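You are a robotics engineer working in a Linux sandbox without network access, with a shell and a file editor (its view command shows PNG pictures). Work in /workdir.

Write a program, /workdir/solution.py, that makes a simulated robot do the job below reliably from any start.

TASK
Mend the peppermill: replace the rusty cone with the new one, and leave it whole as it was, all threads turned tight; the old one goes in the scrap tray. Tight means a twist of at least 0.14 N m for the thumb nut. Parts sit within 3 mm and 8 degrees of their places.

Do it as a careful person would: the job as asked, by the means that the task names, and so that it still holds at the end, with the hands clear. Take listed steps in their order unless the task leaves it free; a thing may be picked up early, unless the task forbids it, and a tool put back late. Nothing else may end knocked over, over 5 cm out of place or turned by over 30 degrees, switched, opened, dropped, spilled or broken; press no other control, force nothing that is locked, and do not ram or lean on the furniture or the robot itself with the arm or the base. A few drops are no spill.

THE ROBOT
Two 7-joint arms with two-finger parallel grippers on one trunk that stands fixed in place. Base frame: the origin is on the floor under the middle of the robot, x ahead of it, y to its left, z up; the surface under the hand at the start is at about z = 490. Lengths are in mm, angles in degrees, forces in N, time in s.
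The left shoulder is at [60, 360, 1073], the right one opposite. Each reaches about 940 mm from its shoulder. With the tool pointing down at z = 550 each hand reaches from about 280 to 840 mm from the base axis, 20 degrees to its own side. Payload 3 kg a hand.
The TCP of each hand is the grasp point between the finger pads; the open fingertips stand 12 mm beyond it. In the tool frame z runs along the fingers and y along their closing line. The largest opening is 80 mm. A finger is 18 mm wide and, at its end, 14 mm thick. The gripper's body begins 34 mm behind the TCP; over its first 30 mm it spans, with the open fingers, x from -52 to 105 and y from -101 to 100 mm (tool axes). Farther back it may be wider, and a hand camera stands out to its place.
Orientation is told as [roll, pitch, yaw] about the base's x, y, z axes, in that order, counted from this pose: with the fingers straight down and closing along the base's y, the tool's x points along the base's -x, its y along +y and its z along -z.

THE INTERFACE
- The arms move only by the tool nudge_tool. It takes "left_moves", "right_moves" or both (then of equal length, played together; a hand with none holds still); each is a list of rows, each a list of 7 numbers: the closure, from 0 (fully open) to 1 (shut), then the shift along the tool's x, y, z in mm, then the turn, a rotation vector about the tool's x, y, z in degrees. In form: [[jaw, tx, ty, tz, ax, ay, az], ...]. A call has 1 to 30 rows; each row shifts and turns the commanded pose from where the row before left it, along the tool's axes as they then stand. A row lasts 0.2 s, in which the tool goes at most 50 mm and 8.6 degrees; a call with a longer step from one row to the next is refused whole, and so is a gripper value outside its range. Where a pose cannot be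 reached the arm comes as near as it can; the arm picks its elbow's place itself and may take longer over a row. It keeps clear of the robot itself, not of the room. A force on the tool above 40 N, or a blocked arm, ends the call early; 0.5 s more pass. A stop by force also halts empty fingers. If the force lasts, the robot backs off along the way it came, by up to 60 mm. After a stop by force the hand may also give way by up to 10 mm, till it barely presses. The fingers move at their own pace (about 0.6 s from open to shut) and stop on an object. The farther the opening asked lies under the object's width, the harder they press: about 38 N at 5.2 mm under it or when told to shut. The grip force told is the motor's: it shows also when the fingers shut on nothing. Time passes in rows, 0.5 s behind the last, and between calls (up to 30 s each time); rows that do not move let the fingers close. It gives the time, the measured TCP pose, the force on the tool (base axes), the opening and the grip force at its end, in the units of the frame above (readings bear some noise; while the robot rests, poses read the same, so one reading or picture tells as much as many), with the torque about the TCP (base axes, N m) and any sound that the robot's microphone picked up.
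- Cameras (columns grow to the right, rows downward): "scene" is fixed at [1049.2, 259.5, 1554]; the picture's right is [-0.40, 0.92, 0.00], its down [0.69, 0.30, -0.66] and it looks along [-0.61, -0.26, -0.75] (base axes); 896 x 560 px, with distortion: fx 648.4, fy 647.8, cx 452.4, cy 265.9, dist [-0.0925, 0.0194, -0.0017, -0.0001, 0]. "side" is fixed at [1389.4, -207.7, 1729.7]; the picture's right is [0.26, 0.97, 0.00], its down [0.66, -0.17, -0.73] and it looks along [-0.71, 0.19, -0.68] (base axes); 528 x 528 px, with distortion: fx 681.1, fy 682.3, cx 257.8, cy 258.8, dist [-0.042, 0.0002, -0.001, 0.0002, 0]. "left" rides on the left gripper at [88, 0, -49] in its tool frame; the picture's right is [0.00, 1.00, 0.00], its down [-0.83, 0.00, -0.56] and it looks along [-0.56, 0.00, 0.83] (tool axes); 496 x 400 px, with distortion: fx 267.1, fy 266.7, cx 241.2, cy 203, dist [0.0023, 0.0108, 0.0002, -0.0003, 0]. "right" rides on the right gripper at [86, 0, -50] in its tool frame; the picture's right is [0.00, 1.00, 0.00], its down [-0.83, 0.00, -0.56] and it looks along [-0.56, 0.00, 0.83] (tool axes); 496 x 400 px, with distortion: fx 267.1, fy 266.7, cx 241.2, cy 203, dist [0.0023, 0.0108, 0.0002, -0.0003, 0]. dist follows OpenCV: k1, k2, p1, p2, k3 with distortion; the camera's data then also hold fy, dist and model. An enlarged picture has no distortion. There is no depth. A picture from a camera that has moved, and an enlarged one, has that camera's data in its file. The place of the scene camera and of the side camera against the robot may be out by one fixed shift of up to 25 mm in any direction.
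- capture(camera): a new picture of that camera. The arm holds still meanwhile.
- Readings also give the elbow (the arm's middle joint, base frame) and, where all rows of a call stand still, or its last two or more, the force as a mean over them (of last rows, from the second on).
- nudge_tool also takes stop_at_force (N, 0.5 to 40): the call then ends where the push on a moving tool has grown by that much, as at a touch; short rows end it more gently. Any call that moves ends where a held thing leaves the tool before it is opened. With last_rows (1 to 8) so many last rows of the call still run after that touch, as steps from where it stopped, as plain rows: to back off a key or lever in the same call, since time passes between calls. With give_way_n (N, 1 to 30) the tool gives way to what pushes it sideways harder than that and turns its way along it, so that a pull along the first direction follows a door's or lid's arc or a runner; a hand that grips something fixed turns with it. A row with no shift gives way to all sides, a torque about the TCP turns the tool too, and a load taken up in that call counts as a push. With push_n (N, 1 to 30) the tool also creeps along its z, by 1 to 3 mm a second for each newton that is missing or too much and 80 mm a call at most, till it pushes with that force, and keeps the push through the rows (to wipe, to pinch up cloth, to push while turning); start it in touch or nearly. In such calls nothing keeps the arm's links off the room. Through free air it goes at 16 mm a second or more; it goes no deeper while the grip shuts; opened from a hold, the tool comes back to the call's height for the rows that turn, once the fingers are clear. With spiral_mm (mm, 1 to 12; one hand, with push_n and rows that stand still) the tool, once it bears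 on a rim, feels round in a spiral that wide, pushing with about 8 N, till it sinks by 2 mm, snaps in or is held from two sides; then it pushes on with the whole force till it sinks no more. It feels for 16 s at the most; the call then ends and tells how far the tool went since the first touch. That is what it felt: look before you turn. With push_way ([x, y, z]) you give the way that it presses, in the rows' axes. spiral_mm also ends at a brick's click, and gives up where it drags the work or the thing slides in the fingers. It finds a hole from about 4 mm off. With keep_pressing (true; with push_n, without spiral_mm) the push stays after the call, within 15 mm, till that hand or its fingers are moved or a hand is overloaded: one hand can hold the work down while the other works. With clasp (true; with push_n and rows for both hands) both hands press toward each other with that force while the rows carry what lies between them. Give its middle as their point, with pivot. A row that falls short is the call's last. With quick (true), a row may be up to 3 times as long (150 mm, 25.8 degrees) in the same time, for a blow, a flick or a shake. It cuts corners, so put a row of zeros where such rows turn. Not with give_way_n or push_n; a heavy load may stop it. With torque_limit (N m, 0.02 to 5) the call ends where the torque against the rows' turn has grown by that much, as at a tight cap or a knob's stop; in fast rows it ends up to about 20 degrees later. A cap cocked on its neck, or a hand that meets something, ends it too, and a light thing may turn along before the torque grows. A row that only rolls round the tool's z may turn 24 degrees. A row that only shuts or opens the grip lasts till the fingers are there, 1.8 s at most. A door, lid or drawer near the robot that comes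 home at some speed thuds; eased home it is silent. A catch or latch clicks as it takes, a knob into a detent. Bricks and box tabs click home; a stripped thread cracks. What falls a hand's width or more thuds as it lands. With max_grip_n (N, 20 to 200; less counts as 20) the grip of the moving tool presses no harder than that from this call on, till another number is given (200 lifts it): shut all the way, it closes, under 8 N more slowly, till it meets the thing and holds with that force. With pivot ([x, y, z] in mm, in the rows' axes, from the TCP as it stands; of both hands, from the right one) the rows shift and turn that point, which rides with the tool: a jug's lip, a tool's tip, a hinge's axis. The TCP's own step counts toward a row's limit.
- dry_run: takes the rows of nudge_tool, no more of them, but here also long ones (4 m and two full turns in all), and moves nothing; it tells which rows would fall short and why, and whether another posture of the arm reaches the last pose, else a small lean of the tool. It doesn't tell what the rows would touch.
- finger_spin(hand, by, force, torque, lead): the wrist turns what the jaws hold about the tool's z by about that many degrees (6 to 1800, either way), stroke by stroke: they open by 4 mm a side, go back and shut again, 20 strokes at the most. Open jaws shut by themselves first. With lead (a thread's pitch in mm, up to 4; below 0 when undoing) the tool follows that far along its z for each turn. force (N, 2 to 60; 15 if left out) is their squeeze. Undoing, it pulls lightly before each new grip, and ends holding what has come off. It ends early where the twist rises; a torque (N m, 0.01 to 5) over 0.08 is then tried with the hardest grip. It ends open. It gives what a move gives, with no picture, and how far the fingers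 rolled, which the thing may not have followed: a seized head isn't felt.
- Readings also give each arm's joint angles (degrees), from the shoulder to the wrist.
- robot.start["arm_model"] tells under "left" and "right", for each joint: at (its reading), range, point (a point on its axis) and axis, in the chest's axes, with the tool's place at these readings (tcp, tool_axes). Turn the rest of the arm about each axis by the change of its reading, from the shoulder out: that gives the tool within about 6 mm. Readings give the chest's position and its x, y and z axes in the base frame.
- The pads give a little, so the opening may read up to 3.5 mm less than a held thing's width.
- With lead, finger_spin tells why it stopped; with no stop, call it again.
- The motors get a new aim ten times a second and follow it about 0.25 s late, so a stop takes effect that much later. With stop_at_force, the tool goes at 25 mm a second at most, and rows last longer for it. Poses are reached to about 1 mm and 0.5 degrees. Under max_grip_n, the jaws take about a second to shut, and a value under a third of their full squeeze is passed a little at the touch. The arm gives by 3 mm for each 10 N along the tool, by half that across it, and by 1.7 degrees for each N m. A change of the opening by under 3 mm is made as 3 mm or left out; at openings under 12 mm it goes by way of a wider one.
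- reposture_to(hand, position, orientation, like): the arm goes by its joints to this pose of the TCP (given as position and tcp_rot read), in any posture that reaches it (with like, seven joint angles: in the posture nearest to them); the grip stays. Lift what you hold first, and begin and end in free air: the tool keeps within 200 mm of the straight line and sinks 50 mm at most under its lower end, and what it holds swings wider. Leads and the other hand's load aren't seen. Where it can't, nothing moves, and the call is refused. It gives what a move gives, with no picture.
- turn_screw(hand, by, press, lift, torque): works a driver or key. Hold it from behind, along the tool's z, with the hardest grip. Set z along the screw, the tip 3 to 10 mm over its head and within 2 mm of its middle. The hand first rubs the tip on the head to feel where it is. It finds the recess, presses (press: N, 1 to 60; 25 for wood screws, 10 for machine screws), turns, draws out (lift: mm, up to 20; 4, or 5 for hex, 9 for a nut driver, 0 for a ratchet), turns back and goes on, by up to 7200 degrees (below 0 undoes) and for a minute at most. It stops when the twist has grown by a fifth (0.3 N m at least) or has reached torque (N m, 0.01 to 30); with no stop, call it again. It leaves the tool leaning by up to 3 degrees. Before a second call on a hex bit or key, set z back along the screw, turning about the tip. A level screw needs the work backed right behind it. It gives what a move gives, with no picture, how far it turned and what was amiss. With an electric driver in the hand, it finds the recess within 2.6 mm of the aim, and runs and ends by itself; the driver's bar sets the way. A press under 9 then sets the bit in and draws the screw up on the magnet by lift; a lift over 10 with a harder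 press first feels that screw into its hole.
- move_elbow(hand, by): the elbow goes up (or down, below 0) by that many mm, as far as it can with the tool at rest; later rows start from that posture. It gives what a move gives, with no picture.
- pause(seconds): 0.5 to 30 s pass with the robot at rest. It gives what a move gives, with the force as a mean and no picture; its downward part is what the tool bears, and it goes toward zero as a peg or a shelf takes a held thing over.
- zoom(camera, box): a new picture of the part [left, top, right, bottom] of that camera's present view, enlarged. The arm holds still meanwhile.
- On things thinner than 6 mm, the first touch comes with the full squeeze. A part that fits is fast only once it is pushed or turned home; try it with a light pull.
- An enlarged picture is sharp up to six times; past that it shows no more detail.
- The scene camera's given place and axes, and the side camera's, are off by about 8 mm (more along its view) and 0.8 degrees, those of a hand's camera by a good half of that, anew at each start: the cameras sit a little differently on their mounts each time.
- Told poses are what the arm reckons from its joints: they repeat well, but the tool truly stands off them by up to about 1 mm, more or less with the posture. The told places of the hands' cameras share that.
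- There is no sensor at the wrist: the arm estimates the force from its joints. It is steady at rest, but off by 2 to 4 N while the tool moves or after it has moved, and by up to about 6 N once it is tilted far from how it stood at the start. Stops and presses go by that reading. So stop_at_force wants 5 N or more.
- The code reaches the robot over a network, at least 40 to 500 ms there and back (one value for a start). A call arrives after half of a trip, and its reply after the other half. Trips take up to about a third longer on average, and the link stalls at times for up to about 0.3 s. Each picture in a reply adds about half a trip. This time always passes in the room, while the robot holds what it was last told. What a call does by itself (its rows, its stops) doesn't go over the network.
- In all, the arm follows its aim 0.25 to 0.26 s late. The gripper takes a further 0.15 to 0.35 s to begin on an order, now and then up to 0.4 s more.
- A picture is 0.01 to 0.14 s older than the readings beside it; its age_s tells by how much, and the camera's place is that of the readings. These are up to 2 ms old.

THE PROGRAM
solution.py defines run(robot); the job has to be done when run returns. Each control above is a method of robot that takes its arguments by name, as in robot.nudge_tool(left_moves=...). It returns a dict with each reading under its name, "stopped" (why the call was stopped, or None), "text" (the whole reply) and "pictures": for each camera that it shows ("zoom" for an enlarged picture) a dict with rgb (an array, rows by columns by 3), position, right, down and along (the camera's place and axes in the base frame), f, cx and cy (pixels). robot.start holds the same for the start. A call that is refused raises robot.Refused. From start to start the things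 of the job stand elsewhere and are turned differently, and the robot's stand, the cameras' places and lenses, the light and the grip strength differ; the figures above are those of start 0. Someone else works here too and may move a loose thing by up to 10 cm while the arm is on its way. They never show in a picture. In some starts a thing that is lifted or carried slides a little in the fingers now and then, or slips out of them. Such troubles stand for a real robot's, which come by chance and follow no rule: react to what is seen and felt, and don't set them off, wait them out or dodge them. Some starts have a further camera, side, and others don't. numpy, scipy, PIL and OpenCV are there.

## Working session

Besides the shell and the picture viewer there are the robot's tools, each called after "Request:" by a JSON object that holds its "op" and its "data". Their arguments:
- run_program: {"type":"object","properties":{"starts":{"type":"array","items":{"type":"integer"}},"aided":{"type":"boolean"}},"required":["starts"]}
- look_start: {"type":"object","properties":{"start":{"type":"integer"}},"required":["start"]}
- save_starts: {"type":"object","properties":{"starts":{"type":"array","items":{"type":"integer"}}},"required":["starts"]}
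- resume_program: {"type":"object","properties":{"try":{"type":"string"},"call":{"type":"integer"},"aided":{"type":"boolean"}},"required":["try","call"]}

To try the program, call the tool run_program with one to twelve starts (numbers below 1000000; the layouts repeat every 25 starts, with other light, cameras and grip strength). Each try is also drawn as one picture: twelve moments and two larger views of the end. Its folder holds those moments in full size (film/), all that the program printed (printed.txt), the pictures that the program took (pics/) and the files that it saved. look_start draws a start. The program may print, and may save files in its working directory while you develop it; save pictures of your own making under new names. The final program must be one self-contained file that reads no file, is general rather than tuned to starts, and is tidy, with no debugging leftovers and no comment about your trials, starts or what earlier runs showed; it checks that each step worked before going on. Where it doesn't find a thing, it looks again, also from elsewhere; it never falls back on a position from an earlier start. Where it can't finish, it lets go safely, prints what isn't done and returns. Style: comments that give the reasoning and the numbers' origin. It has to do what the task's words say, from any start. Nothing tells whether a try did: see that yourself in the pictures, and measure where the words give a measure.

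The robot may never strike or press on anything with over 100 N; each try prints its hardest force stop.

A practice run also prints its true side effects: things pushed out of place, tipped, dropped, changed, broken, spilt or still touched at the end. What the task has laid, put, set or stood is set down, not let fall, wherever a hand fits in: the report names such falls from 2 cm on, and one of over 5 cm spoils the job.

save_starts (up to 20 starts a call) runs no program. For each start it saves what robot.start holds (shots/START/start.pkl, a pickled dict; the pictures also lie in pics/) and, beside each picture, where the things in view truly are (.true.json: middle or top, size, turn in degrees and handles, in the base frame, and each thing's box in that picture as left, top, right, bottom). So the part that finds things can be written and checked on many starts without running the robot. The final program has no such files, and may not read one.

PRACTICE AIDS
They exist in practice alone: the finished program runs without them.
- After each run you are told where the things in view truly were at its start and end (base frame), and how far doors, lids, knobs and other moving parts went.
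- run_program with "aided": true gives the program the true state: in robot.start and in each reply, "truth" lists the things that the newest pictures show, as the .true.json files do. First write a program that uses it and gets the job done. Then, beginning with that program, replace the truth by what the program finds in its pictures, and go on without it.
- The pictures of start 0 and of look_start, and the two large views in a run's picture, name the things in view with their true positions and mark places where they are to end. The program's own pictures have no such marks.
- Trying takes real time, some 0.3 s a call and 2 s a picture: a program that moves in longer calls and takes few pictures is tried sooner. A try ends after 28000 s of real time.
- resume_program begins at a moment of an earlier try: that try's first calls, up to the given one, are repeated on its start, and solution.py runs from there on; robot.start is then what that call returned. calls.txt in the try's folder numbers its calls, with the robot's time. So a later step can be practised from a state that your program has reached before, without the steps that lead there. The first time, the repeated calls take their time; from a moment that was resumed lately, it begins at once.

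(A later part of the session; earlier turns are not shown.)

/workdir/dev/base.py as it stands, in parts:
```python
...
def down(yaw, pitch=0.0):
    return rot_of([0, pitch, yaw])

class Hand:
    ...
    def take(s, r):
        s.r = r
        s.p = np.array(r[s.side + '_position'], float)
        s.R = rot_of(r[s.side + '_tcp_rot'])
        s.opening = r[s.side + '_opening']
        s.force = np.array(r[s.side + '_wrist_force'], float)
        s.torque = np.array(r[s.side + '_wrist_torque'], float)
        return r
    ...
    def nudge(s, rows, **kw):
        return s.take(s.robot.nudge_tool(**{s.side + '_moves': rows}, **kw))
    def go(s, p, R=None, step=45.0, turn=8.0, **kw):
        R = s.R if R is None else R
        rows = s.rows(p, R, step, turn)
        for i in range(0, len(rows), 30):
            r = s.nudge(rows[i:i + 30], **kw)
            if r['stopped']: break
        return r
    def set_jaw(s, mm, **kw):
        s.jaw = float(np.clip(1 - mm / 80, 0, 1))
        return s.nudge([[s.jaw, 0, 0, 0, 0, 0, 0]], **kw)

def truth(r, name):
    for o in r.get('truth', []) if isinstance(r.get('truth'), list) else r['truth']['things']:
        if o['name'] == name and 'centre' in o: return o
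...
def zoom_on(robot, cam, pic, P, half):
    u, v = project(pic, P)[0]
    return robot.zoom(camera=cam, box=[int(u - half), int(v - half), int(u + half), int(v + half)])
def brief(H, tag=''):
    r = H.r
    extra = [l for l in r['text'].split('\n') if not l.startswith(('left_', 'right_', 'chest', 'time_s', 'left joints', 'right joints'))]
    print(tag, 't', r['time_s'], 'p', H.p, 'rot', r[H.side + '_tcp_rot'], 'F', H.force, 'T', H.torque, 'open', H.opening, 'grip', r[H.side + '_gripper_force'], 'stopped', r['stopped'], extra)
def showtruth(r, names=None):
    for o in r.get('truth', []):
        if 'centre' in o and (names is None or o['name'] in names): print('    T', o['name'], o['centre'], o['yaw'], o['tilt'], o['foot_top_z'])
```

```bash
cd /workdir/runs; d=$(ls | tail -1); echo $d; cat $d/printed.txt; ls $d/pics | grep png
```

```text
004_start0
go [ 722.   48. 1021.] 0 t 3.1 p [ 721.3   48.8 1021.9] rot [0.0, 0.0, 0.0] F [ 0.9  0.  -1. ] T [ 0.06  0.24 -0.28] open 43.9 grip 0.0 stopped None []
go [ 722.   48. 1021.] 1 t 5.0 p [ 722.6   48.2 1019.9] rot [0.0, 0.0, 0.0] F [-0.3  0.5 -0.7] T [-0.02  0.09 -0.11] open 43.9 grip 0.1 stopped None []
go [ 722.   48. 1021.] 2 t 6.1 p [ 721.7   47.9 1021.1] rot [0.0, 0.0, 0.0] F [ 0.6  1.  -1.8] T [ 0.    0.22 -0.23] open 43.9 grip 0.0 stopped None []
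go [ 722.   48. 1021.] 3 t 7.2 p [ 721.7   47.9 1021.1] rot [0.0, 0.0, 0.0] F [ 0.3  1.1 -2. ] T [-0.01  0.18 -0.23] open 43.9 grip 0.1 stopped None []
pause t 9.1 p [ 721.7   47.9 1021.1] rot [0.0, 0.0, 0.0] F [ 0.5  1.2 -2. ] T [-0.01  0.2  -0.23] open 43.9 grip 0.1 stopped None []
go [ 732.   68. 1001.] 0 t 10.3 p [ 732.6   68.7 1000.6] rot [0.0, 0.0, 0.0] F [ 0.6  1.1 -1.5] T [-0.11  0.12 -0.02] open 43.9 grip 0.1 stopped None []
go [ 732.   68. 1001.] 1 t 11.5 p [ 731.8   66.5 1001.7] rot [0.0, 0.0, 0.0] F [ 0.   0.5 -0.6] T [ 0.02  0.19 -0.17] open 43.9 grip 0.1 stopped None []
go [ 732.   68. 1001.] 2 t 12.6 p [ 732.1   69.3 1000.3] rot [0.0, 0.0, 0.0] F [-0.3  0.3 -1.6] T [-0.03  0.09 -0.14] open 43.9 grip 0.1 stopped None []
go [ 732.   68. 1001.] 3 t 13.7 p [ 731.4   67.4 1001.3] rot [0.0, 0.0, 0.0] F [-0.1 -0.3 -0.9] T [ 0.09  0.16 -0.19] open 43.9 grip 0.1 stopped None []
pause t 15.6 p [ 731.4   67.5 1001.3] rot [0.0, 0.0, 0.0] F [-0.3  0.  -0.7] T [ 0.07  0.13 -0.19] open 43.9 grip 0.0 stopped None []
go [722.  48. 981.] 0 t 16.9 p [722.2  47.9 980.8] rot [0.0, 0.0, 0.0] F [ 1.6  0.  -0.9] T [-0.01  0.28 -0.08] open 43.9 grip 0.0 stopped None []
go [722.  48. 981.] 1 t 18.0 p [722.2  48.1 980.7] rot [0.0, 0.0, 0.0] F [ 1.6  0.  -0.6] T [ 0.    0.29 -0.08] open 43.9 grip 0.0 stopped None []
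go [722.  48. 981.] 2 t 19.1 p [722.2  48.1 980.7] rot [0.0, 0.0, 0.0] F [ 1.6  0.3 -0.8] T [-0.03  0.28 -0.08] open 43.9 grip 0.0 stopped None []
go [722.  48. 981.] 3 t 20.2 p [722.   48.  982.2] rot [0.0, 0.0, 0.0] F [ 0.5 -0.2 -0.7] T [-0.01  0.16 -0.15] open 43.9 grip 0.1 stopped None []
pause t 22.1 p [722.   48.  982.1] rot [0.0, 0.0, 0.0] F [ 0.5 -0.3 -0.9] T [-0.01  0.16 -0.16] open 43.9 grip 0.0 stopped None []
down t 23.6 p [722.1  48.  952.8] rot [0.0, 0.0, 0.0] F [-0.3 -0.6  0.1] T [ 0.12 -0.06 -0.07] open 43.9 grip 0.0 stopped None []
down t 24.7 p [722.1  48.1 952.9] rot [0.0, 0.0, 0.0] F [-0.3 -0.3  0. ] T [ 0.1  -0.06 -0.06] open 43.9 grip 0.2 stopped None []
shut t 26.4 p [722.   47.9 952.8] rot [0.0, 0.0, 0.0] F [-0.1 -1.5 -0.2] T [ 0.14 -0.05 -0.05] open 25.7 grip 38.7 stopped None []
spin t 60.1 p [721.5  48.  953.5] rot [0.2, -0.2, 0.0] F [-0.7  0.6 -1. ] T [ 0.04 -0.06 -0.24] open 40.6 grip 0.0 stopped None ['fingers rolled: -360.0', 'strokes: 3']
    T peppermill [717.0, 46.0, 866.0] -69.0 0 [784.0, 948.0]
    T setting wheel [722.0, 48.0, 921.0] -66.0 3 [915.0, 928.0]
    T mill crank [760.0, 34.0, 944.0] -21.0 4 [920.0, 968.0]
    T thumb nut [722.0, 48.0, 953.0] -82.0 0 [942.0, 964.0]
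spin t 95.2 p [721.3  47.9 955.1] rot [0.4, 0.1, 0.4] F [ 0.1 -0.6 -1. ] T [ 0.07  0.09 -0.17] open 41.6 grip 0.1 stopped None ['fingers rolled: -360.0', 'strokes: 3']
    T peppermill [718.0, 46.0, 866.0] -69.0 0 [784.0, 948.0]
    T setting wheel [722.0, 48.0, 921.0] -67.0 3 [915.0, 928.0]
    T mill crank [760.0, 33.0, 944.0] -21.0 4 [920.0, 968.0]
    T thumb nut [722.0, 48.0, 954.0] -81.0 0 [943.0, 965.0]
spin t 130.6 p [721.5  48.1 956.1] rot [0.2, 0.0, 0.8] F [-0.2  0.  -0.8] T [ 0.05  0.12 -0.06] open 41.3 grip 0.0 stopped None ['fingers rolled: -360.0', 'strokes: 3']
    T peppermill [718.0, 46.0, 866.0] -69.0 0 [784.0, 948.0]
    T setting wheel [722.0, 48.0, 921.0] -67.0 2 [915.0, 927.0]
    T mill crank [760.0, 33.0, 944.0] -22.0 4 [920.0, 968.0]
    T thumb nut [722.0, 48.0, 955.0] -81.0 0 [944.0, 966.0]
spin t 165.7 p [721.9  48.  957.4] rot [0.3, 0.4, 0.7] F [0.1 0.5 0.4] T [ 0.03  0.13 -0.09] open 41.3 grip 0.1 stopped None ['fingers rolled: -360.0', 'strokes: 3']
    T peppermill [718.0, 47.0, 866.0] -69.0 0 [784.0, 948.0]
    T setting wheel [721.0, 48.0, 921.0] -67.0 2 [915.0, 927.0]
    T mill crank [759.0, 33.0, 944.0] -22.0 4 [920.0, 968.0]
    T thumb nut [722.0, 48.0, 956.0] -80.0 0 [945.0, 967.0]
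spin t 200.8 p [721.6  47.9 958.4] rot [-0.1, 1.0, 1.1] F [-0.9  0.  -0.7] T [ 0.   -0.05 -0.09] open 41.3 grip 0.1 stopped None ['fingers rolled: -360.0', 'strokes: 3']
    T peppermill [718.0, 46.0, 866.0] -69.0 0 [784.0, 948.0]
    T setting wheel [722.0, 48.0, 921.0] -67.0 1 [916.0, 927.0]
    T mill crank [759.0, 32.0, 944.0] -23.0 4 [920.0, 968.0]
    T thumb nut [722.0, 48.0, 958.0] -79.0 0 [947.0, 969.0]
spin t 236.6 p [721.6  48.  959.4] rot [-0.7, 0.8, 1.4] F [ 1.  -0.1  0.1] T [ 0.18  0.22 -0.04] open 41.3 grip 0.1 stopped None ['fingers rolled: -360.0', 'strokes: 3']
    T peppermill [717.0, 46.0, 866.0] -69.0 0 [784.0, 948.0]
    T setting wheel [722.0, 47.0, 921.0] -67.0 0 [916.0, 926.0]
    T mill crank [759.0, 31.0, 944.0] -24.0 4 [920.0, 969.0]
    T thumb nut [722.0, 47.0, 959.0] -79.0 0 [948.0, 970.0]
up t 239.0 p [ 722.2   48.1 1000. ] rot [-0.8, 0.7, 1.4] F [ 0.7 -0.5 -0.7] T [ 0.14  0.18 -0.04] open 25.5 grip 37.6 stopped None []
    T peppermill [716.0, 48.0, 866.0] -69.0 0 [784.0, 948.0]
    T new cone [739.0, 168.0, 806.0] -175.0 0 [784.0, 828.0]
    T mill bridge [720.0, 48.0, 908.0] -68.0 0 [902.0, 915.0]
    T setting wheel [720.0, 49.0, 921.0] -66.0 0 [916.0, 926.0]
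    T mill crank [757.0, 33.0, 944.0] -24.0 4 [920.0, 969.0]
    T thumb nut [722.0, 48.0, 986.0] -79.0 0 [975.0, 997.0]
    T rusty cone [720.0, 49.0, 894.0] -68.0 0 [872.0, 916.0]
    T green work board [754.0, 35.0, 777.0] -89.0 0 [770.0, 784.0]
    T scrap tray [683.0, -125.0, 795.0] -89.0 0 [784.0, 806.0]
000_left.png
000_right.png
000_scene.png
000_side.png
025_left.png
028_left.png
031_left.png
034_left.png
037_left.png
040_left.png
042_left.png
043_zoom.png
044_zoom.png
```

```bash
cd /workdir; ls . dev runs; cat runs/004_start0/calls.txt | tail -22
```

```text
.:
dev
pics
runs
shots
solution.py
start0

dev:
base.py
e1.py
e2.py

runs:
003_start0
004_start0
13 19.1 s nudge_tool
14 20.2 s nudge_tool
15 22.1 s pause
16 23.6 s nudge_tool
17 24.7 s nudge_tool
18 26.4 s nudge_tool
19 60.1 s finger_spin
20 60.5 s capture
21 95.2 s finger_spin
22 95.6 s capture
23 130.6 s finger_spin
24 131.0 s capture
25 165.7 s finger_spin
26 166.1 s capture
27 200.8 s finger_spin
28 201.3 s capture
29 236.6 s finger_spin
30 237.0 s capture
31 239.0 s nudge_tool
32 239.4 s capture
33 240.0 s zoom
34 240.6 s zoom
```

View /workdir/runs/004_start0/pics/043_zoom.png

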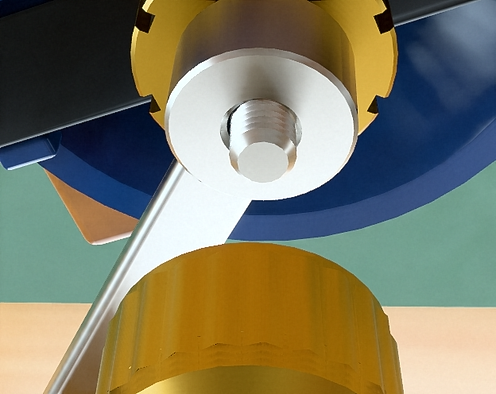

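View /workdir/runs/004_start0/pics/044_zoom.png

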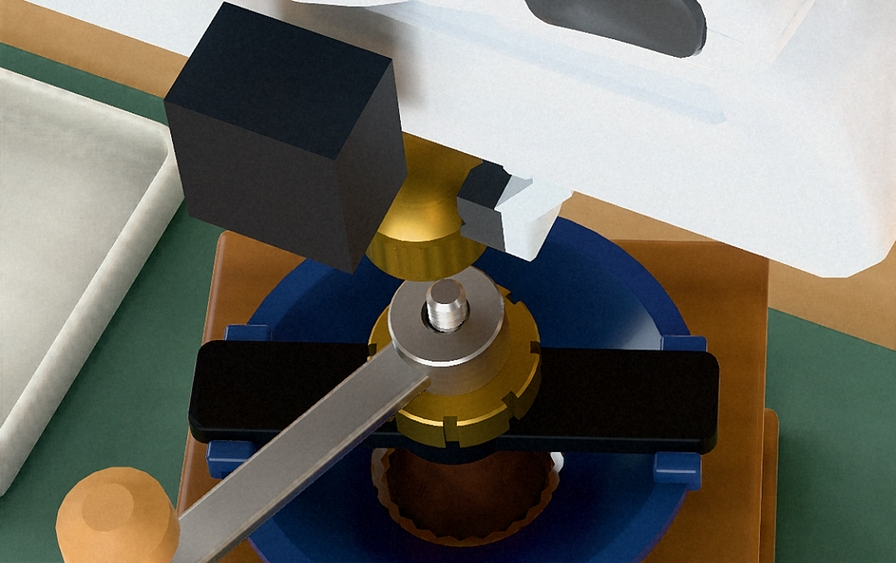

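View /workdir/runs/004_start0/pics/042_left.png

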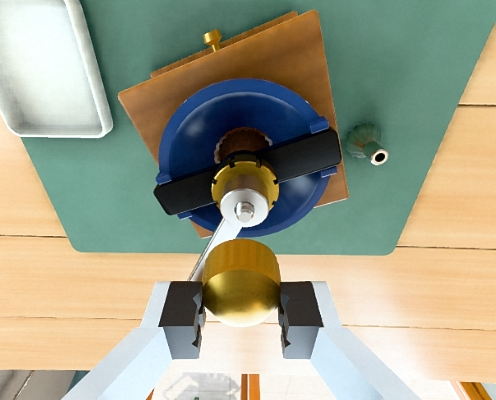

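```bash
cd /workdir && cat > dev/e3.py <<'E'
def run(robot):
    t0 = time.time()
    L = Hand(robot, 'left')
    r = L.take(robot.finger_spin(hand='left', by=-720, force=20, torque=1.0, lead=-1.25)); brief(L, 'spin')
    print('real', time.time() - t0)
    r = robot.capture(camera='left'); showtruth(r)
    L.jaw = 1
    L.go(L.p + [0, 0, 25], step=5); brief(L, 'up')
    r = robot.capture(camera='left'); showtruth(r)
    ax = np.array(truth(r, 'rusty cone')['centre']) * [1, 1, 0]
    zoom_on(robot, 'left', r['pictures']['left'], L.p + [0, 0, -10], 60)
    def look(P, half=45, sc=True):
        r = robot.capture(camera='left'); showtruth(r)
        zoom_on(robot, 'left', r['pictures']['left'], P, half)
    def park(xy, z, yaw):
        L.go([L.p[0], L.p[1], 1000], down(yaw), step=10)
        L.go([*xy, 1000], down(yaw))
        L.go([*xy, z + 15], down(yaw))
        L.go([*xy, z - 10], down(yaw), step=2, stop_at_force=6); brief(L, 'parked')
        L.set_jaw(50)
        L.go(L.p + [0, 0, 30], step=10)
        look([*xy, 778], 60)
        L.go([*xy, 1000])
    def pick(z, yaw, w):
        L.jaw = 1 - w / 80
        L.go(ax + [0, 0, 1000], down(yaw))
        L.go(ax + [0, 0, 975], down(yaw))
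        look(ax + [0, 0, z - 5], 70)
        L.go(ax + [0, 0, z], down(yaw), step=5, stop_at_force=8); brief(L, 'at')
        L.set_jaw(0); brief(L, 'shut')
        L.go(L.p + [0, 0, 50], step=5); brief(L, 'lifted')
        look(L.p - [0, 0, 12], 70)
    park([520, 330], 783, 0)
    pick(940, -24, 44)
    park([520, 220], 783, 0)
    pick(929, 0, 54)
    park([520, 130], 783, 0)
    pick(915, -68 + 90 - 90, 50)
    park([520, 30], 783, -68)
    L.jaw = 0.5
    L.go(ax + [0, 0, 1000], down(0))
    L.go(ax + [0, 0, 965], down(0))
    look(ax + [0, 0, 905], 70)
    L.go(ax + [-100, 100, 1100], down(0))
    r = robot.capture(camera='scene')
    zoom_on(robot, 'scene', r['pictures']['scene'], ax + [0, 0, 900], 70)
    print('real', time.time() - t0)
E
cat dev/base.py dev/e3.py > solution.py
```

```text
(no output)
```

Request:
{"op": "resume_program", "data": {"try": "004_start0", "call": 29, "aided": true}}

```text
start 0: the program ran to its end; ended at 413 s after 75 calls; force stops 0; side effects: none; picture: runs/005_start0/film.png
truly, at the start (base frame, mm): peppermill middle [718.0, 46.0, 866.0], turned -69.0 degrees; new cone middle [739.0, 168.0, 806.0], turned -175.0 degrees; mill bridge middle [722.0, 48.0, 908.0], turned -69.0 degrees; setting wheel middle [722.0, 48.0, 921.0], turned -69.0 degrees; mill crank middle [736.0, 10.0, 946.0], turned -69.0 degrees; thumb nut middle [722.0, 48.0, 951.0], turned -69.0 degrees; rusty cone middle [722.0, 48.0, 894.0], turned -69.0 degrees; scrap tray top [683.0, -125.0, 788.0], turned -89.0 degrees; scrap tray middle [683.0, -125.0, 795.0], turned -89.0 degrees
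truly, at the end (base frame, mm): peppermill middle [716.0, 48.0, 866.0], turned -57.0 degrees; new cone middle [739.0, 168.0, 806.0], turned -175.0 degrees; mill bridge middle [521.0, 30.0, 776.0], turned -57.0 degrees; setting wheel middle [520.0, 130.0, 775.0], turned -56.0 degrees; mill crank middle [559.0, 225.0, 796.0], turned 7.0 degrees; thumb nut middle [520.0, 330.0, 781.0], turned -66.0 degrees; rusty cone middle [719.0, 50.0, 894.0], turned -57.0 degrees; scrap tray top [683.0, -125.0, 788.0], turned -89.0 degrees; green work board middle [754.0, 35.0, 777.0], turned -89.0 degrees; scrap tray middle [683.0, -125.0, 795.0], turned -89.0 degrees
 0.1 0.2] T [0.12 0.1  0.07] open 50.2 grip 0.1 stopped None []
shut t 385.2 p [718.9  50.1 914.2] rot [-0.2, 0.1, -68.3] F [-0.5  0.5 -0.1] T [ 0.04  0.09 -0.05] open 28.6 grip 37.9 stopped None []
lifted t 388.1 p [719.5  49.9 964.4] rot [-0.2, 0.1, -68.3] F [-0.7  0.3 -1.9] T [-0.01  0.04 -0.11] open 28.6 grip 37.8 stopped None []
    T peppermill [716.0, 48.0, 866.0] -57.0 0 [784.0, 948.0]
    T new cone [739.0, 168.0, 806.0] -175.0 0 [784.0, 828.0]
    T mill bridge [720.0, 50.0, 959.0] -57.0 0 [952.0, 965.0]
    T setting wheel [520.0, 130.0, 775.0] -56.0 0 [770.0, 780.0]
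    T mill crank [559.0, 225.0, 796.0] 7.0 6 [770.0, 822.0]
    T thumb nut [520.0, 330.0, 781.0] -66.0 0 [770.0, 792.0]
    T rusty cone [719.0, 50.0, 894.0] -57.0 0 [872.0, 916.0]
    T green work board [754.0, 35.0, 777.0] -89.0 0 [770.0, 784.0]
    T scrap tray [683.0, -125.0, 795.0] -89.0 0 [784.0, 806.0]
parked t 398.0 p [520.5  30.2 782.3] rot [-0.1, 0.3, -67.8] F [ 0.4  0.  -0.4] T [-0.02  0.11  0.1 ] open 28.3 grip 37.7 stopped stopped in row 10 (left hand): the force on the tool changed by as much as was asked; the commanded pose now lies on the row's line, as far along as the tool got ["stopped in row 10 (left hand): the force on the tool changed by as much as was asked; the commanded pose now lies on the row's line, as far along as the tool got"]
    T peppermill [716.0, 48.0, 866.0] -57.0 0 [784.0, 948.0]
    T new cone [739.0, 168.0, 806.0] -175.0 0 [784.0, 828.0]
    T mill bridge [521.0, 30.0, 776.0] -57.0 0 [770.0, 783.0]
    T setting wheel [520.0, 130.0, 775.0] -56.0 0 [770.0, 780.0]
    T mill crank [559.0, 225.0, 796.0] 7.0 6 [770.0, 822.0]
    T thumb nut [520.0, 330.0, 781.0] -66.0 0 [770.0, 792.0]
    T rusty cone [719.0, 50.0, 894.0] -57.0 0 [872.0, 916.0]
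    T scrap tray [683.0, -125.0, 795.0] -89.0 0 [784.0, 806.0]
    T green work board [754.0, 35.0, 777.0] -89.0 0 [770.0, 784.0]
    T peppermill [716.0, 48.0, 866.0] -57.0 0 [784.0, 948.0]
    T new cone [739.0, 168.0, 806.0] -175.0 0 [784.0, 828.0]
    T mill bridge [521.0, 30.0, 776.0] -57.0 0 [770.0, 783.0]
    T setting wheel [520.0, 130.0, 775.0] -56.0 0 [770.0, 780.0]
    T mill crank [559.0, 225.0, 796.0] 7.0 6 [770.0, 822.0]
    T thumb nut [520.0, 330.0, 781.0] -66.0 0 [770.0, 792.0]
    T rusty cone [719.0, 50.0, 894.0] -57.0 0 [872.0, 916.0]
    T green work board [754.0, 35.0, 777.0] -89.0 0 [770.0, 784.0]
    T scrap tray [683.0, -125.0, 795.0] -89.0 0 [784.0, 806.0]
real 122.00972247123718
```

```bash
cd /workdir/runs; d=$(ls | tail -1); echo $d; grep -v "T scrap\|T green\|T new cone" $d/printed.txt | head -60; ls $d/pics | grep png | tr '\n' ' '
```

```text
005_start0
spin t 298.6 p [719.9  49.3 962.9] rot [-1.0, 0.9, 1.5] F [ 0.1  0.4 -1. ] T [ 0.02  0.07 -0.08] open 41.3 grip 0.0 stopped None ['fingers rolled: -720.0', 'strokes: 5']
real 47.008689403533936
    T peppermill [716.0, 47.0, 866.0] -57.0 0 [784.0, 948.0]
    T mill bridge [720.0, 49.0, 908.0] -58.0 0 [902.0, 915.0]
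    T setting wheel [720.0, 50.0, 921.0] -56.0 0 [916.0, 926.0]
    T mill crank [760.0, 41.0, 944.0] -12.0 4 [920.0, 969.0]
    T thumb nut [720.0, 49.0, 959.0] -65.0 0 [948.0, 970.0]
    T rusty cone [720.0, 50.0, 894.0] -57.0 0 [872.0, 916.0]
up t 301.2 p [720.1  49.2 988.3] rot [-1.0, 0.9, 1.5] F [ 1.4 -0.1 -1.6] T [ 0.11  0.18 -0.25] open 26.0 grip 37.6 stopped None []
    T peppermill [715.0, 47.0, 866.0] -57.0 0 [784.0, 948.0]
    T mill bridge [719.0, 49.0, 908.0] -57.0 0 [902.0, 915.0]
    T setting wheel [719.0, 50.0, 921.0] -56.0 0 [916.0, 926.0]
    T mill crank [759.0, 41.0, 944.0] -13.0 4 [920.0, 969.0]
    T thumb nut [720.0, 49.0, 980.0] -65.0 0 [968.0, 991.0]
    T rusty cone [719.0, 50.0, 894.0] -57.0 0 [872.0, 916.0]
parked t 310.4 p [519.2 330.4 789.7] rot [0.0, 0.2, 0.2] F [ 0.  -0.5  0.7] T [0.04 0.02 0.06] open 26.0 grip 38.2 stopped stopped in row 6 (left hand): the force on the tool changed by as much as was asked; the commanded pose now lies on the row's line, as far along as the tool got ["stopped in row 6 (left hand): the force on the tool changed by as much as was asked; the commanded pose now lies on the row's line, as far along as the tool got"]
    T peppermill [715.0, 47.0, 866.0] -57.0 0 [784.0, 948.0]
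    T mill bridge [719.0, 49.0, 908.0] -57.0 0 [902.0, 915.0]
    T setting wheel [719.0, 50.0, 921.0] -56.0 0 [916.0, 926.0]
    T mill crank [759.0, 41.0, 944.0] -13.0 4 [920.0, 969.0]
    T thumb nut [520.0, 330.0, 781.0] -66.0 0 [770.0, 792.0]
    T rusty cone [719.0, 50.0, 894.0] -57.0 0 [872.0, 916.0]
    T dining table [801.0, 530.0, 385.0] 180.0 0 [0.0, 770.0]
    T peppermill [715.0, 47.0, 866.0] -57.0 0 [784.0, 948.0]
    T mill bridge [719.0, 49.0, 908.0] -57.0 0 [902.0, 915.0]
    T setting wheel [719.0, 50.0, 921.0] -56.0 0 [916.0, 926.0]
    T mill crank [759.0, 41.0, 944.0] -13.0 4 [920.0, 969.0]
    T thumb nut [520.0, 330.0, 781.0] -66.0 0 [770.0, 792.0]
    T rusty cone [719.0, 50.0, 894.0] -57.0 0 [872.0, 916.0]
at t 324.0 p [719.2  50.3 939.3] rot [0.1, -0.5, -24.0] F [-0.3 -0.6 -0.5] T [ 0.07 -0.04  0.06] open 44.2 grip 0.0 stopped None []
shut t 326.1 p [719.3  50.3 939.6] rot [0.4, -0.1, -24.4] F [-1.5 -0.4 -0.4] T [-0.02 -0.02  0.01] open 23.4 grip 38.1 stopped None []
lifted t 329.0 p [719.2  50.  989.3] rot [0.3, -0.1, -24.4] F [-0.2  0.4 -1. ] T [-0.03  0.08 -0.17] open 23.4 grip 38.2 stopped None []
    T peppermill [716.0, 48.0, 866.0] -57.0 0 [784.0, 948.0]
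    T mill bridge [720.0, 50.0, 908.0] -58.0 0 [902.0, 915.0]
    T setting wheel [719.0, 51.0, 921.0] -56.0 0 [916.0, 926.0]
    T mill crank [759.0, 41.0, 994.0] -13.0 4 [970.0, 1019.0]
    T thumb nut [520.0, 330.0, 781.0] -66.0 0 [770.0, 792.0]
    T rusty cone [719.0, 50.0, 894.0] -57.0 0 [872.0, 916.0]
parked t 339.4 p [520.6 220.2 784.2] rot [-0.2, 0.1, 0.1] F [-0.8 -0.2  0.3] T [-0.08 -0.06  0.02] open 23.1 grip 38.3 stopped stopped in row 9 (left hand): the force on the tool changed by as much as was asked; the commanded pose now lies on the row's line, as far along as the tool got ["stopped in row 9 (left hand): the force on the tool changed by as much as was asked; the commanded pose now lies on the row's line, as far along as the tool got"]
    T peppermill [716.0, 48.0, 866.0] -57.0 0 [784.0, 948.0]
    T mill bridge [720.0, 50.0, 908.0] -58.0 0 [902.0, 915.0]
    T setting wheel [719.0, 51.0, 921.0] -56.0 0 [916.0, 926.0]
    T mill crank [559.0, 225.0, 796.0] 7.0 6 [770.0, 822.0]
    T thumb nut [520.0, 330.0, 781.0] -66.0 0 [770.0, 792.0]
    T rusty cone [719.0, 50.0, 894.0] -57.0 0 [872.0, 916.0]
    T dining table [801.0, 530.0, 385.0] 180.0 0 [0.0, 770.0]
    T peppermill [716.0, 48.0, 866.0] -57.0 0 [784.0, 948.0]
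    T mill bridge [720.0, 50.0, 908.0] -58.0 0 [902.0, 915.0]
    T setting wheel [719.0, 51.0, 921.0] -56.0 0 [916.0, 926.0]
    T mill crank [559.0, 225.0, 796.0] 7.0 6 [770.0, 822.0]
    T thumb nut [520.0, 330.0, 781.0] -66.0 0 [770.0, 792.0]
    T rusty cone [719.0, 50.0, 894.0] -57.0 0 [872.0, 916.0]
at t 353.9 p [719.6  49.6 929.8] rot [-0.1, 0.0, -0.4] F [ 0.3  0.3 -0.6] T [-0.01  0.2   0.04] open 54.1 grip 0.0 stopped None []
shut t 355.9 p [719.7  49.7 929.9] rot [-0.1, 0.0, -0.4] F [ 0.4  0.1 -0.6] T [0.   0.19 0.02] open 35.1 grip 37.9 stopped None []
lifted t 358.8 p [719.2  50.1 980.1] rot [-0.2, 0.0, -0.4] F [ 0.5 -0.7 -1.8] T [ 0.09  0.18 -0.2 ] open 35.1 grip 37.8 stopped None []
    T peppermill [716.0, 48.0, 866.0] -57.0 0 [784.0, 948.0]
    T mill bridge [720.0, 50.0, 908.0] -58.0 0 [902.0, 915.0]
    T setting wheel [719.0, 50.0, 971.0] -56.0 0 [966.0, 976.0]
    T mill crank [559.0, 225.0, 796.0] 7.0 6 [770.0, 822.0]
    T thumb nut [520.0, 330.0, 781.0] -66.0 0 [770.0, 792.0]
043_left.png 045_left.png 046_zoom.png 053_left.png 054_zoom.png 059_left.png 060_zoom.png 064_left.png 065_zoom.png 073_left.png 074_zoom.png 079_left.png 080_zoom.png 084_left.png 085_zoom.png 093_left.png 094_zoom.png 098_left.png 099_zoom.png 104_left.png 105_zoom.png 112_left.png 113_zoom.png 117_left.png 118_zoom.png 121_scene.png 122_zoom.png 
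```

```bash
cd /workdir && cat > dev/mont.py <<'E'
import sys, cv2, numpy as np, glob, os
d = sys.argv[1]; cols = int(sys.argv[2]); names = sys.argv[3:]
ims = []
for n in names:
    for f in sorted(glob.glob(f'{d}/{n}*.png')):
        im = cv2.imread(f); s = min(496 / im.shape[1], 400 / im.shape[0])
        im = cv2.resize(im, None, fx=s, fy=s, interpolation=cv2.INTER_AREA)
        c = np.zeros((400, 496, 3), np.uint8); c[:im.shape[0], :im.shape[1]] = im[:400, :496]
        cv2.putText(c, os.path.basename(f)[:-4], (5, 18), 0, 0.55, (0, 0, 255), 2); ims.append(c)
while len(ims) % cols: ims.append(np.zeros_like(ims[0]))
cv2.imwrite('/tmp/m.png', np.vstack([np.hstack(ims[i:i + cols]) for i in range(0, len(ims), cols)]))
E
python3 dev/mont.py runs/005_start0/pics 4 046 054 060 065 074 080 085 094 099 105 113 118; grep -v "T " runs/005_start0/printed.txt | head; grep "^at\|^shut\|^park" runs/005_start0/printed.txt | cut -c1-130
```

```text
real 47.008689403533936
real 122.00972247123718
parked t 310.4 p [519.2 330.4 789.7] rot [0.0, 0.2, 0.2] F [ 0.  -0.5  0.7] T [0.04 0.02 0.06] open 26.0 grip 38.2 stopped stopped
at t 324.0 p [719.2  50.3 939.3] rot [0.1, -0.5, -24.0] F [-0.3 -0.6 -0.5] T [ 0.07 -0.04  0.06] open 44.2 grip 0.0 stopped None [
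shut t 326.1 p [719.3  50.3 939.6] rot [0.4, -0.1, -24.4] F [-1.5 -0.4 -0.4] T [-0.02 -0.02  0.01] open 23.4 grip 38.1 stopped Non
parked t 339.4 p [520.6 220.2 784.2] rot [-0.2, 0.1, 0.1] F [-0.8 -0.2  0.3] T [-0.08 -0.06  0.02] open 23.1 grip 38.3 stopped sto
at t 353.9 p [719.6  49.6 929.8] rot [-0.1, 0.0, -0.4] F [ 0.3  0.3 -0.6] T [-0.01  0.2   0.04] open 54.1 grip 0.0 stopped None []
shut t 355.9 p [719.7  49.7 929.9] rot [-0.1, 0.0, -0.4] F [ 0.4  0.1 -0.6] T [0.   0.19 0.02] open 35.1 grip 37.9 stopped None []
parked t 368.4 p [520.2 130.2 783.7] rot [0.1, 0.0, 0.0] F [-0.2 -0.1 -0.6] T [-0.04 -0.01  0.11] open 35.1 grip 38.2 stopped stop
at t 383.2 p [718.8  50.4 913.5] rot [0.2, 0.2, -68.3] F [0.3 0.1 0.2] T [0.12 0.1  0.07] open 50.2 grip 0.1 stopped None []
shut t 385.2 p [718.9  50.1 914.2] rot [-0.2, 0.1, -68.3] F [-0.5  0.5 -0.1] T [ 0.04  0.09 -0.05] open 28.6 grip 37.9 stopped Non
parked t 398.0 p [520.5  30.2 782.3] rot [-0.1, 0.3, -67.8] F [ 0.4  0.  -0.4] T [-0.02  0.11  0.1 ] open 28.3 grip 37.7 stopped s
```

View /tmp/m.png

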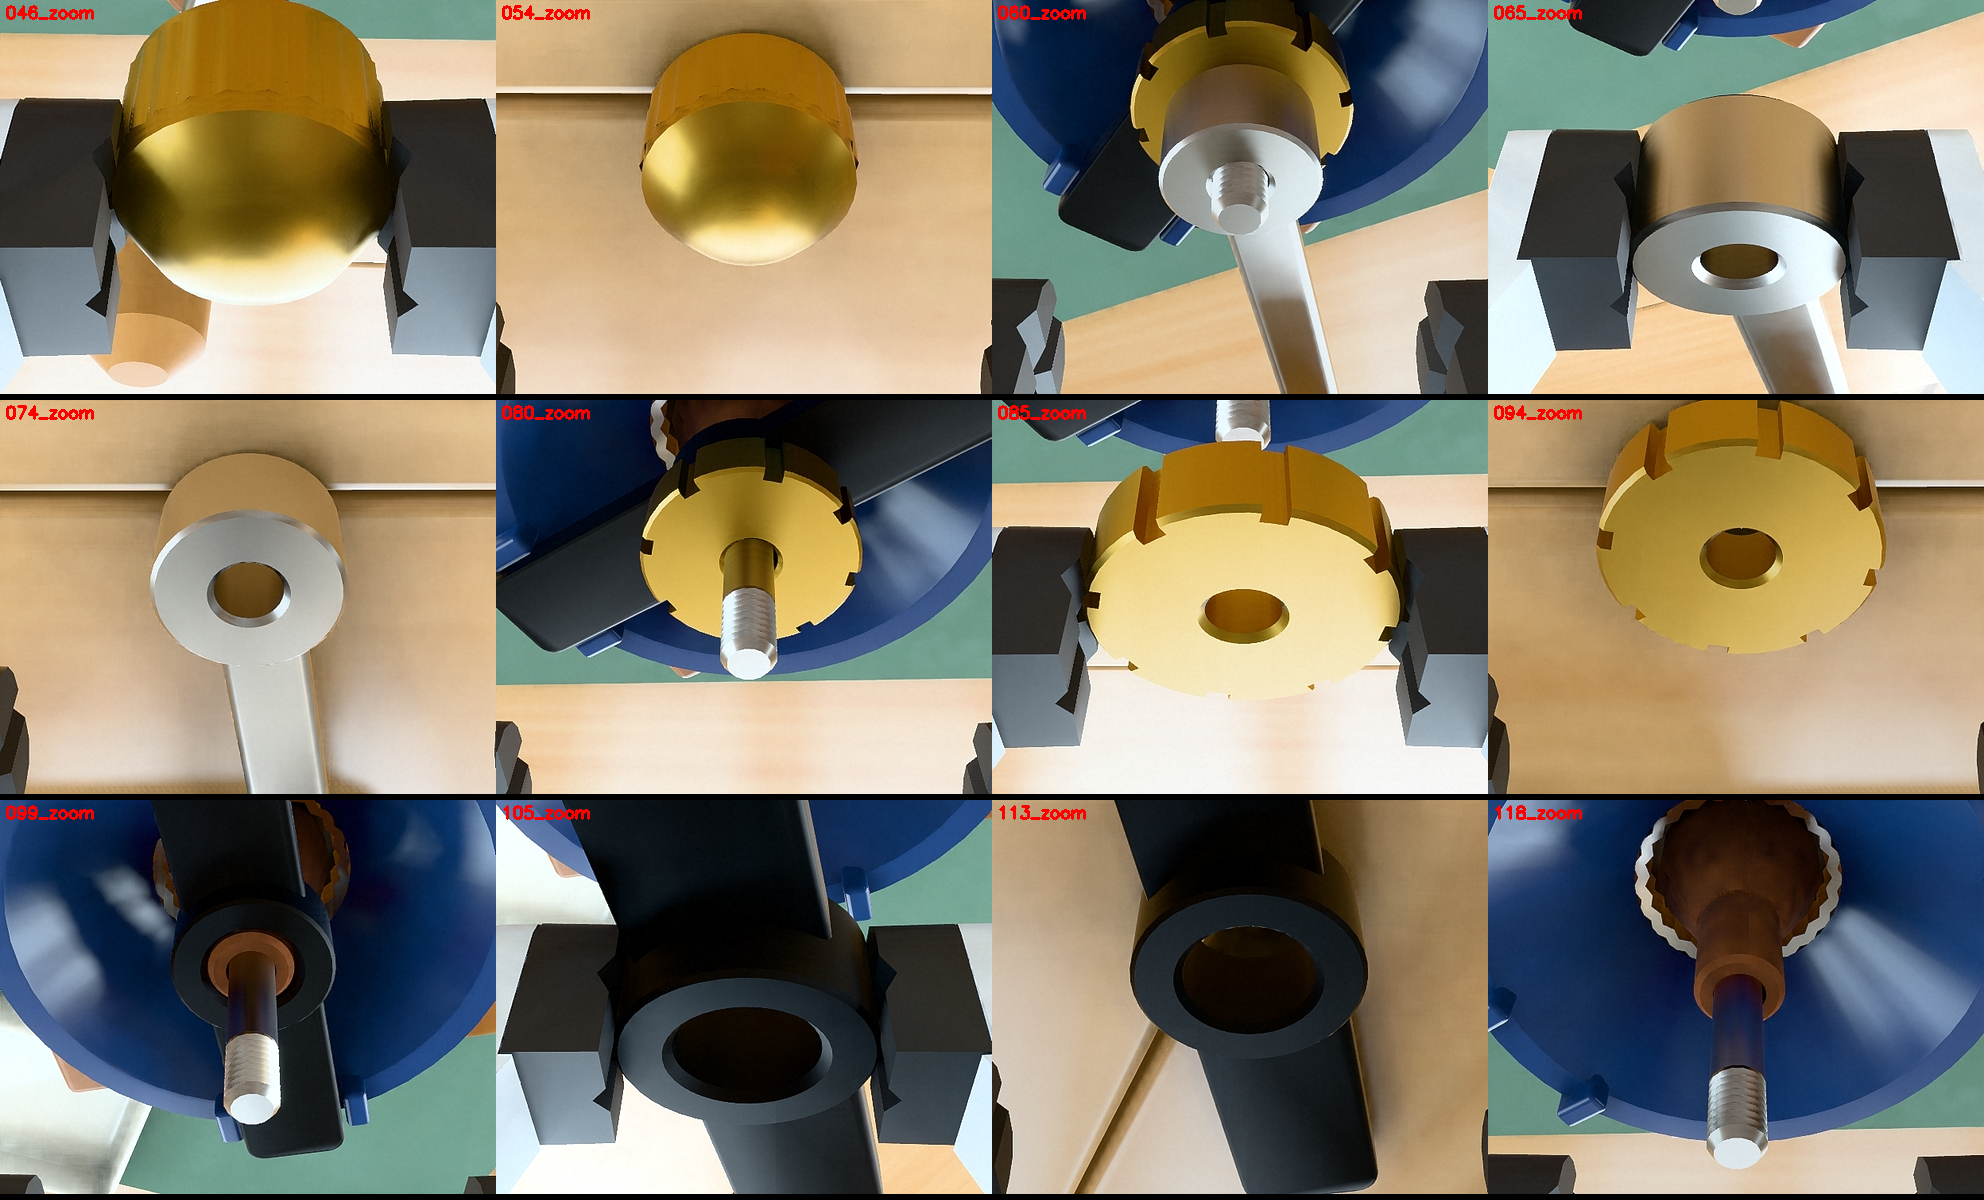

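View /workdir/runs/005_start0/pics/122_zoom.png

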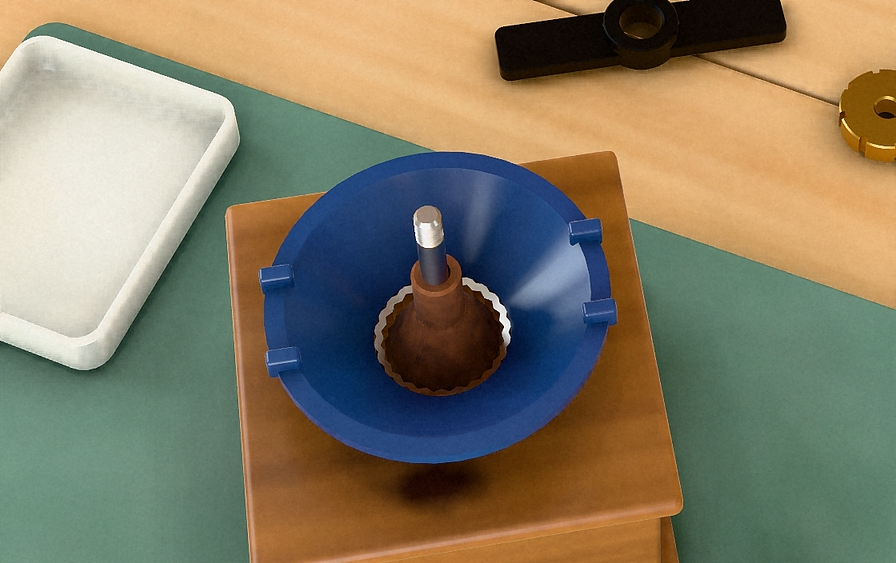

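```bash
cd /workdir && cat > dev/e4.py <<'E'
def run(robot):
    t0 = time.time()
    L = Hand(robot, 'left')
    nut = np.array(truth(robot.start, 'thumb nut')['centre'])
    L.jaw = 0.5
    Z = [0, 0, 0, 0, 0, 0]
    cp, cR = L.p.copy(), L.R.copy()
    def cgo(p, R, step=45, tail=0, **kw):
        nonlocal cp, cR
        rows = L.rows(p, R, step, 8, cp, cR) + [[L.jaw] + Z] * tail
        L.nudge(rows, **kw); cp, cR = np.array(p, float), R
        print('   err', np.round(L.p - cp, 1), np.round(Rot.from_matrix(cR.T @ L.R).as_rotvec(degrees=True), 1), 'step', step, 'tail', tail)
    cgo(nut + [0, 0, 70], down(0))
    rng = np.random.default_rng(0)
    for step, tail in ((45, 0), (45, 4), (10, 0), (10, 4), (3, 0)):
        for i in range(3):
            cgo(nut + [0, 0, 70] + rng.uniform(-25, 25, 3) * [1, 1, .6], down(0), step, tail)
    def roll(deg, lead=0.0, per=24, **kw):
        nonlocal cp, cR
        n = math.ceil(abs(deg) / per)
        L.nudge([[L.jaw, 0, 0, lead * deg / 360 / n, 0, 0, deg / n]] * n, **kw)
    cgo(nut + [0, 0, 40], down(0))
    print(L.r["left joints allow a turn about the tool's z of"])
    roll(200); brief(L, 'wound')
    cp, cR = L.p.copy(), L.R.copy()
    L.nudge([[L.jaw, 0, 0, 38 / 8, 0, 0, 0]] * 8); brief(L, 'down')
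    for k in range(10):
        L.set_jaw(0); brief(L, 'shut')
        if k == 0:
            for j in range(6):
                roll(-4, 1.25, 2); brief(L, 'small')
                r = robot.capture(camera='left'); showtruth(r, ['thumb nut', 'peppermill', 'mill crank'])
            roll(-276, 1.25)
        else:
            roll(-300, 1.25)
        brief(L, f'stroke {k}')
        if k >= 6:
            L.nudge([[1, 0, 0, -1, 0, 0, 0]] * 2 + [[1] + Z] * 3); brief(L, 'pull')
            r = robot.capture(camera='left'); showtruth(r, ['thumb nut', 'peppermill', 'mill crank'])
            L.nudge([[1, 0, 0, 1, 0, 0, 0]] * 2 + [[1] + Z] * 3); brief(L, 'back')
        L.set_jaw(36)
        roll(300); brief(L, 'return')
        r = robot.capture(camera='left'); showtruth(r, ['thumb nut', 'peppermill', 'mill crank'])
    print('real', time.time() - t0)
E
cat dev/base.py dev/e4.py > solution.py
```

```text
(no output)
```

Request:
{"op": "run_program", "data": {"starts": [0], "aided": true}}

```text
start 0: the program ran to its end; ended at 174 s after 93 calls; force stops 0; side effects: none; picture: runs/006_start0/film.png
truly, at the start (base frame, mm): peppermill middle [718.0, 46.0, 866.0], turned -69.0 degrees; new cone middle [739.0, 168.0, 806.0], turned -175.0 degrees; mill bridge middle [722.0, 48.0, 908.0], turned -69.0 degrees; setting wheel middle [722.0, 48.0, 921.0], turned -69.0 degrees; mill crank middle [736.0, 10.0, 946.0], turned -69.0 degrees; thumb nut middle [722.0, 48.0, 951.0], turned -69.0 degrees; rusty cone middle [722.0, 48.0, 894.0], turned -69.0 degrees; scrap tray top [683.0, -125.0, 788.0], turned -89.0 degrees; scrap tray middle [683.0, -125.0, 795.0], turned -89.0 degrees
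truly, at the end (base frame, mm): peppermill middle [718.0, 47.0, 866.0], turned -69.0 degrees; new cone middle [739.0, 168.0, 806.0], turned -175.0 degrees; mill bridge middle [722.0, 49.0, 908.0], turned -69.0 degrees; setting wheel middle [722.0, 49.0, 921.0], turned -66.0 degrees; mill crank middle [753.0, 22.0, 944.0], turned -41.0 degrees; thumb nut middle [722.0, 49.0, 959.0], turned 53.0 degrees; rusty cone middle [722.0, 49.0, 894.0], turned -69.0 degrees; scrap tray top [683.0, -125.0, 788.0], turned -89.0 degrees; green work board middle [754.0, 35.0, 777.0], turned -89.0 degrees; scrap tray middle [683.0, -125.0, 795.0], turned -89.0 degrees
.2] F [ 1.   0.6 -0.5] T [ 0.01  0.26 -0.14] open 26.0 grip 38.4 stopped None []
return t 142.8 p [721.5  47.9 963.1] rot [0.0, 0.0, 159.6] F [-0.9  0.1 -1.3] T [ 0.05  0.04 -0.09] open 35.9 grip 0.0 stopped None []
    T peppermill [718.0, 47.0, 866.0] -69.0 0 [784.0, 948.0]
    T mill crank [753.0, 22.0, 944.0] -42.0 5 [920.0, 969.0]
    T thumb nut [722.0, 49.0, 959.0] 172.0 0 [948.0, 970.0]
shut t 144.9 p [721.7  48.4 963.1] rot [0.0, 0.0, 160.2] F [-0.2 -0.5  0. ] T [ 0.05  0.04 -0.13] open 26.3 grip 38.3 stopped None []
stroke 8 t 148.4 p [722.1  48.9 964.1] rot [0.0, 0.2, 100.3] F [-0.5  0.4 -1. ] T [ 0.05  0.07 -0.13] open 26.3 grip 37.5 stopped None []
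pull t 150.3 p [722.2  49.  965.9] rot [0.0, 0.1, 100.0] F [-0.1  0.5 -0.5] T [ 0.01  0.07 -0.13] open 26.3 grip 37.9 stopped None []
    T peppermill [718.0, 47.0, 866.0] -69.0 0 [784.0, 948.0]
    T mill crank [753.0, 22.0, 944.0] -41.0 5 [920.0, 969.0]
    T thumb nut [722.0, 49.0, 962.0] 112.0 0 [951.0, 973.0]
back t 152.8 p [721.9  48.3 964.1] rot [0.0, 0.1, 100.0] F [-0.4  0.7 -1.3] T [-0.04  0.07 -0.01] open 26.3 grip 37.8 stopped None []
return t 157.9 p [722.6  48.5 964.7] rot [0.0, -0.2, 159.4] F [-0.4  0.5 -1.9] T [-0.1   0.07 -0.21] open 36.1 grip 0.0 stopped None []
    T peppermill [718.0, 47.0, 866.0] -69.0 0 [784.0, 948.0]
    T mill crank [753.0, 22.0, 944.0] -41.0 5 [920.0, 969.0]
    T thumb nut [722.0, 48.0, 959.0] 112.0 0 [948.0, 970.0]
shut t 160.0 p [722.4  48.3 964.7] rot [0.1, -0.3, 160.0] F [ 0.4  1.  -1.1] T [-0.13  0.11 -0.23] open 26.3 grip 37.5 stopped None []
stroke 9 t 163.5 p [721.7  48.7 965.4] rot [0.2, 0.1, 100.2] F [-0.9 -0.5  0.1] T [-0.05 -0.01 -0.15] open 26.3 grip 38.2 stopped None []
pull t 165.4 p [721.6  48.4 966.7] rot [0.2, 0.1, 100.1] F [ 0.1 -0.8 -1. ] T [-0.07  0.1  -0.24] open 26.3 grip 38.5 stopped None []
    T peppermill [718.0, 47.0, 866.0] -69.0 0 [784.0, 948.0]
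    T mill crank [753.0, 22.0, 944.0] -41.0 5 [920.0, 969.0]
    T thumb nut [722.0, 49.0, 961.0] 53.0 0 [950.0, 972.0]
back t 167.9 p [721.7  48.5 965.7] rot [0.2, 0.1, 100.1] F [-0.1 -0.3 -1.2] T [-0.07  0.09 -0.12] open 26.3 grip 38.0 stopped None []
return t 172.9 p [722.1  48.5 966.1] rot [0.0, 0.1, 159.7] F [-0.3 -0.6 -0.6] T [ 0.16  0.07 -0.13] open 36.1 grip 0.1 stopped None []
    T peppermill [718.0, 47.0, 866.0] -69.0 0 [784.0, 948.0]
    T mill crank [753.0, 22.0, 944.0] -41.0 5 [920.0, 969.0]
    T thumb nut [722.0, 49.0, 959.0] 53.0 0 [948.0, 970.0]
real 131.93599486351013
```

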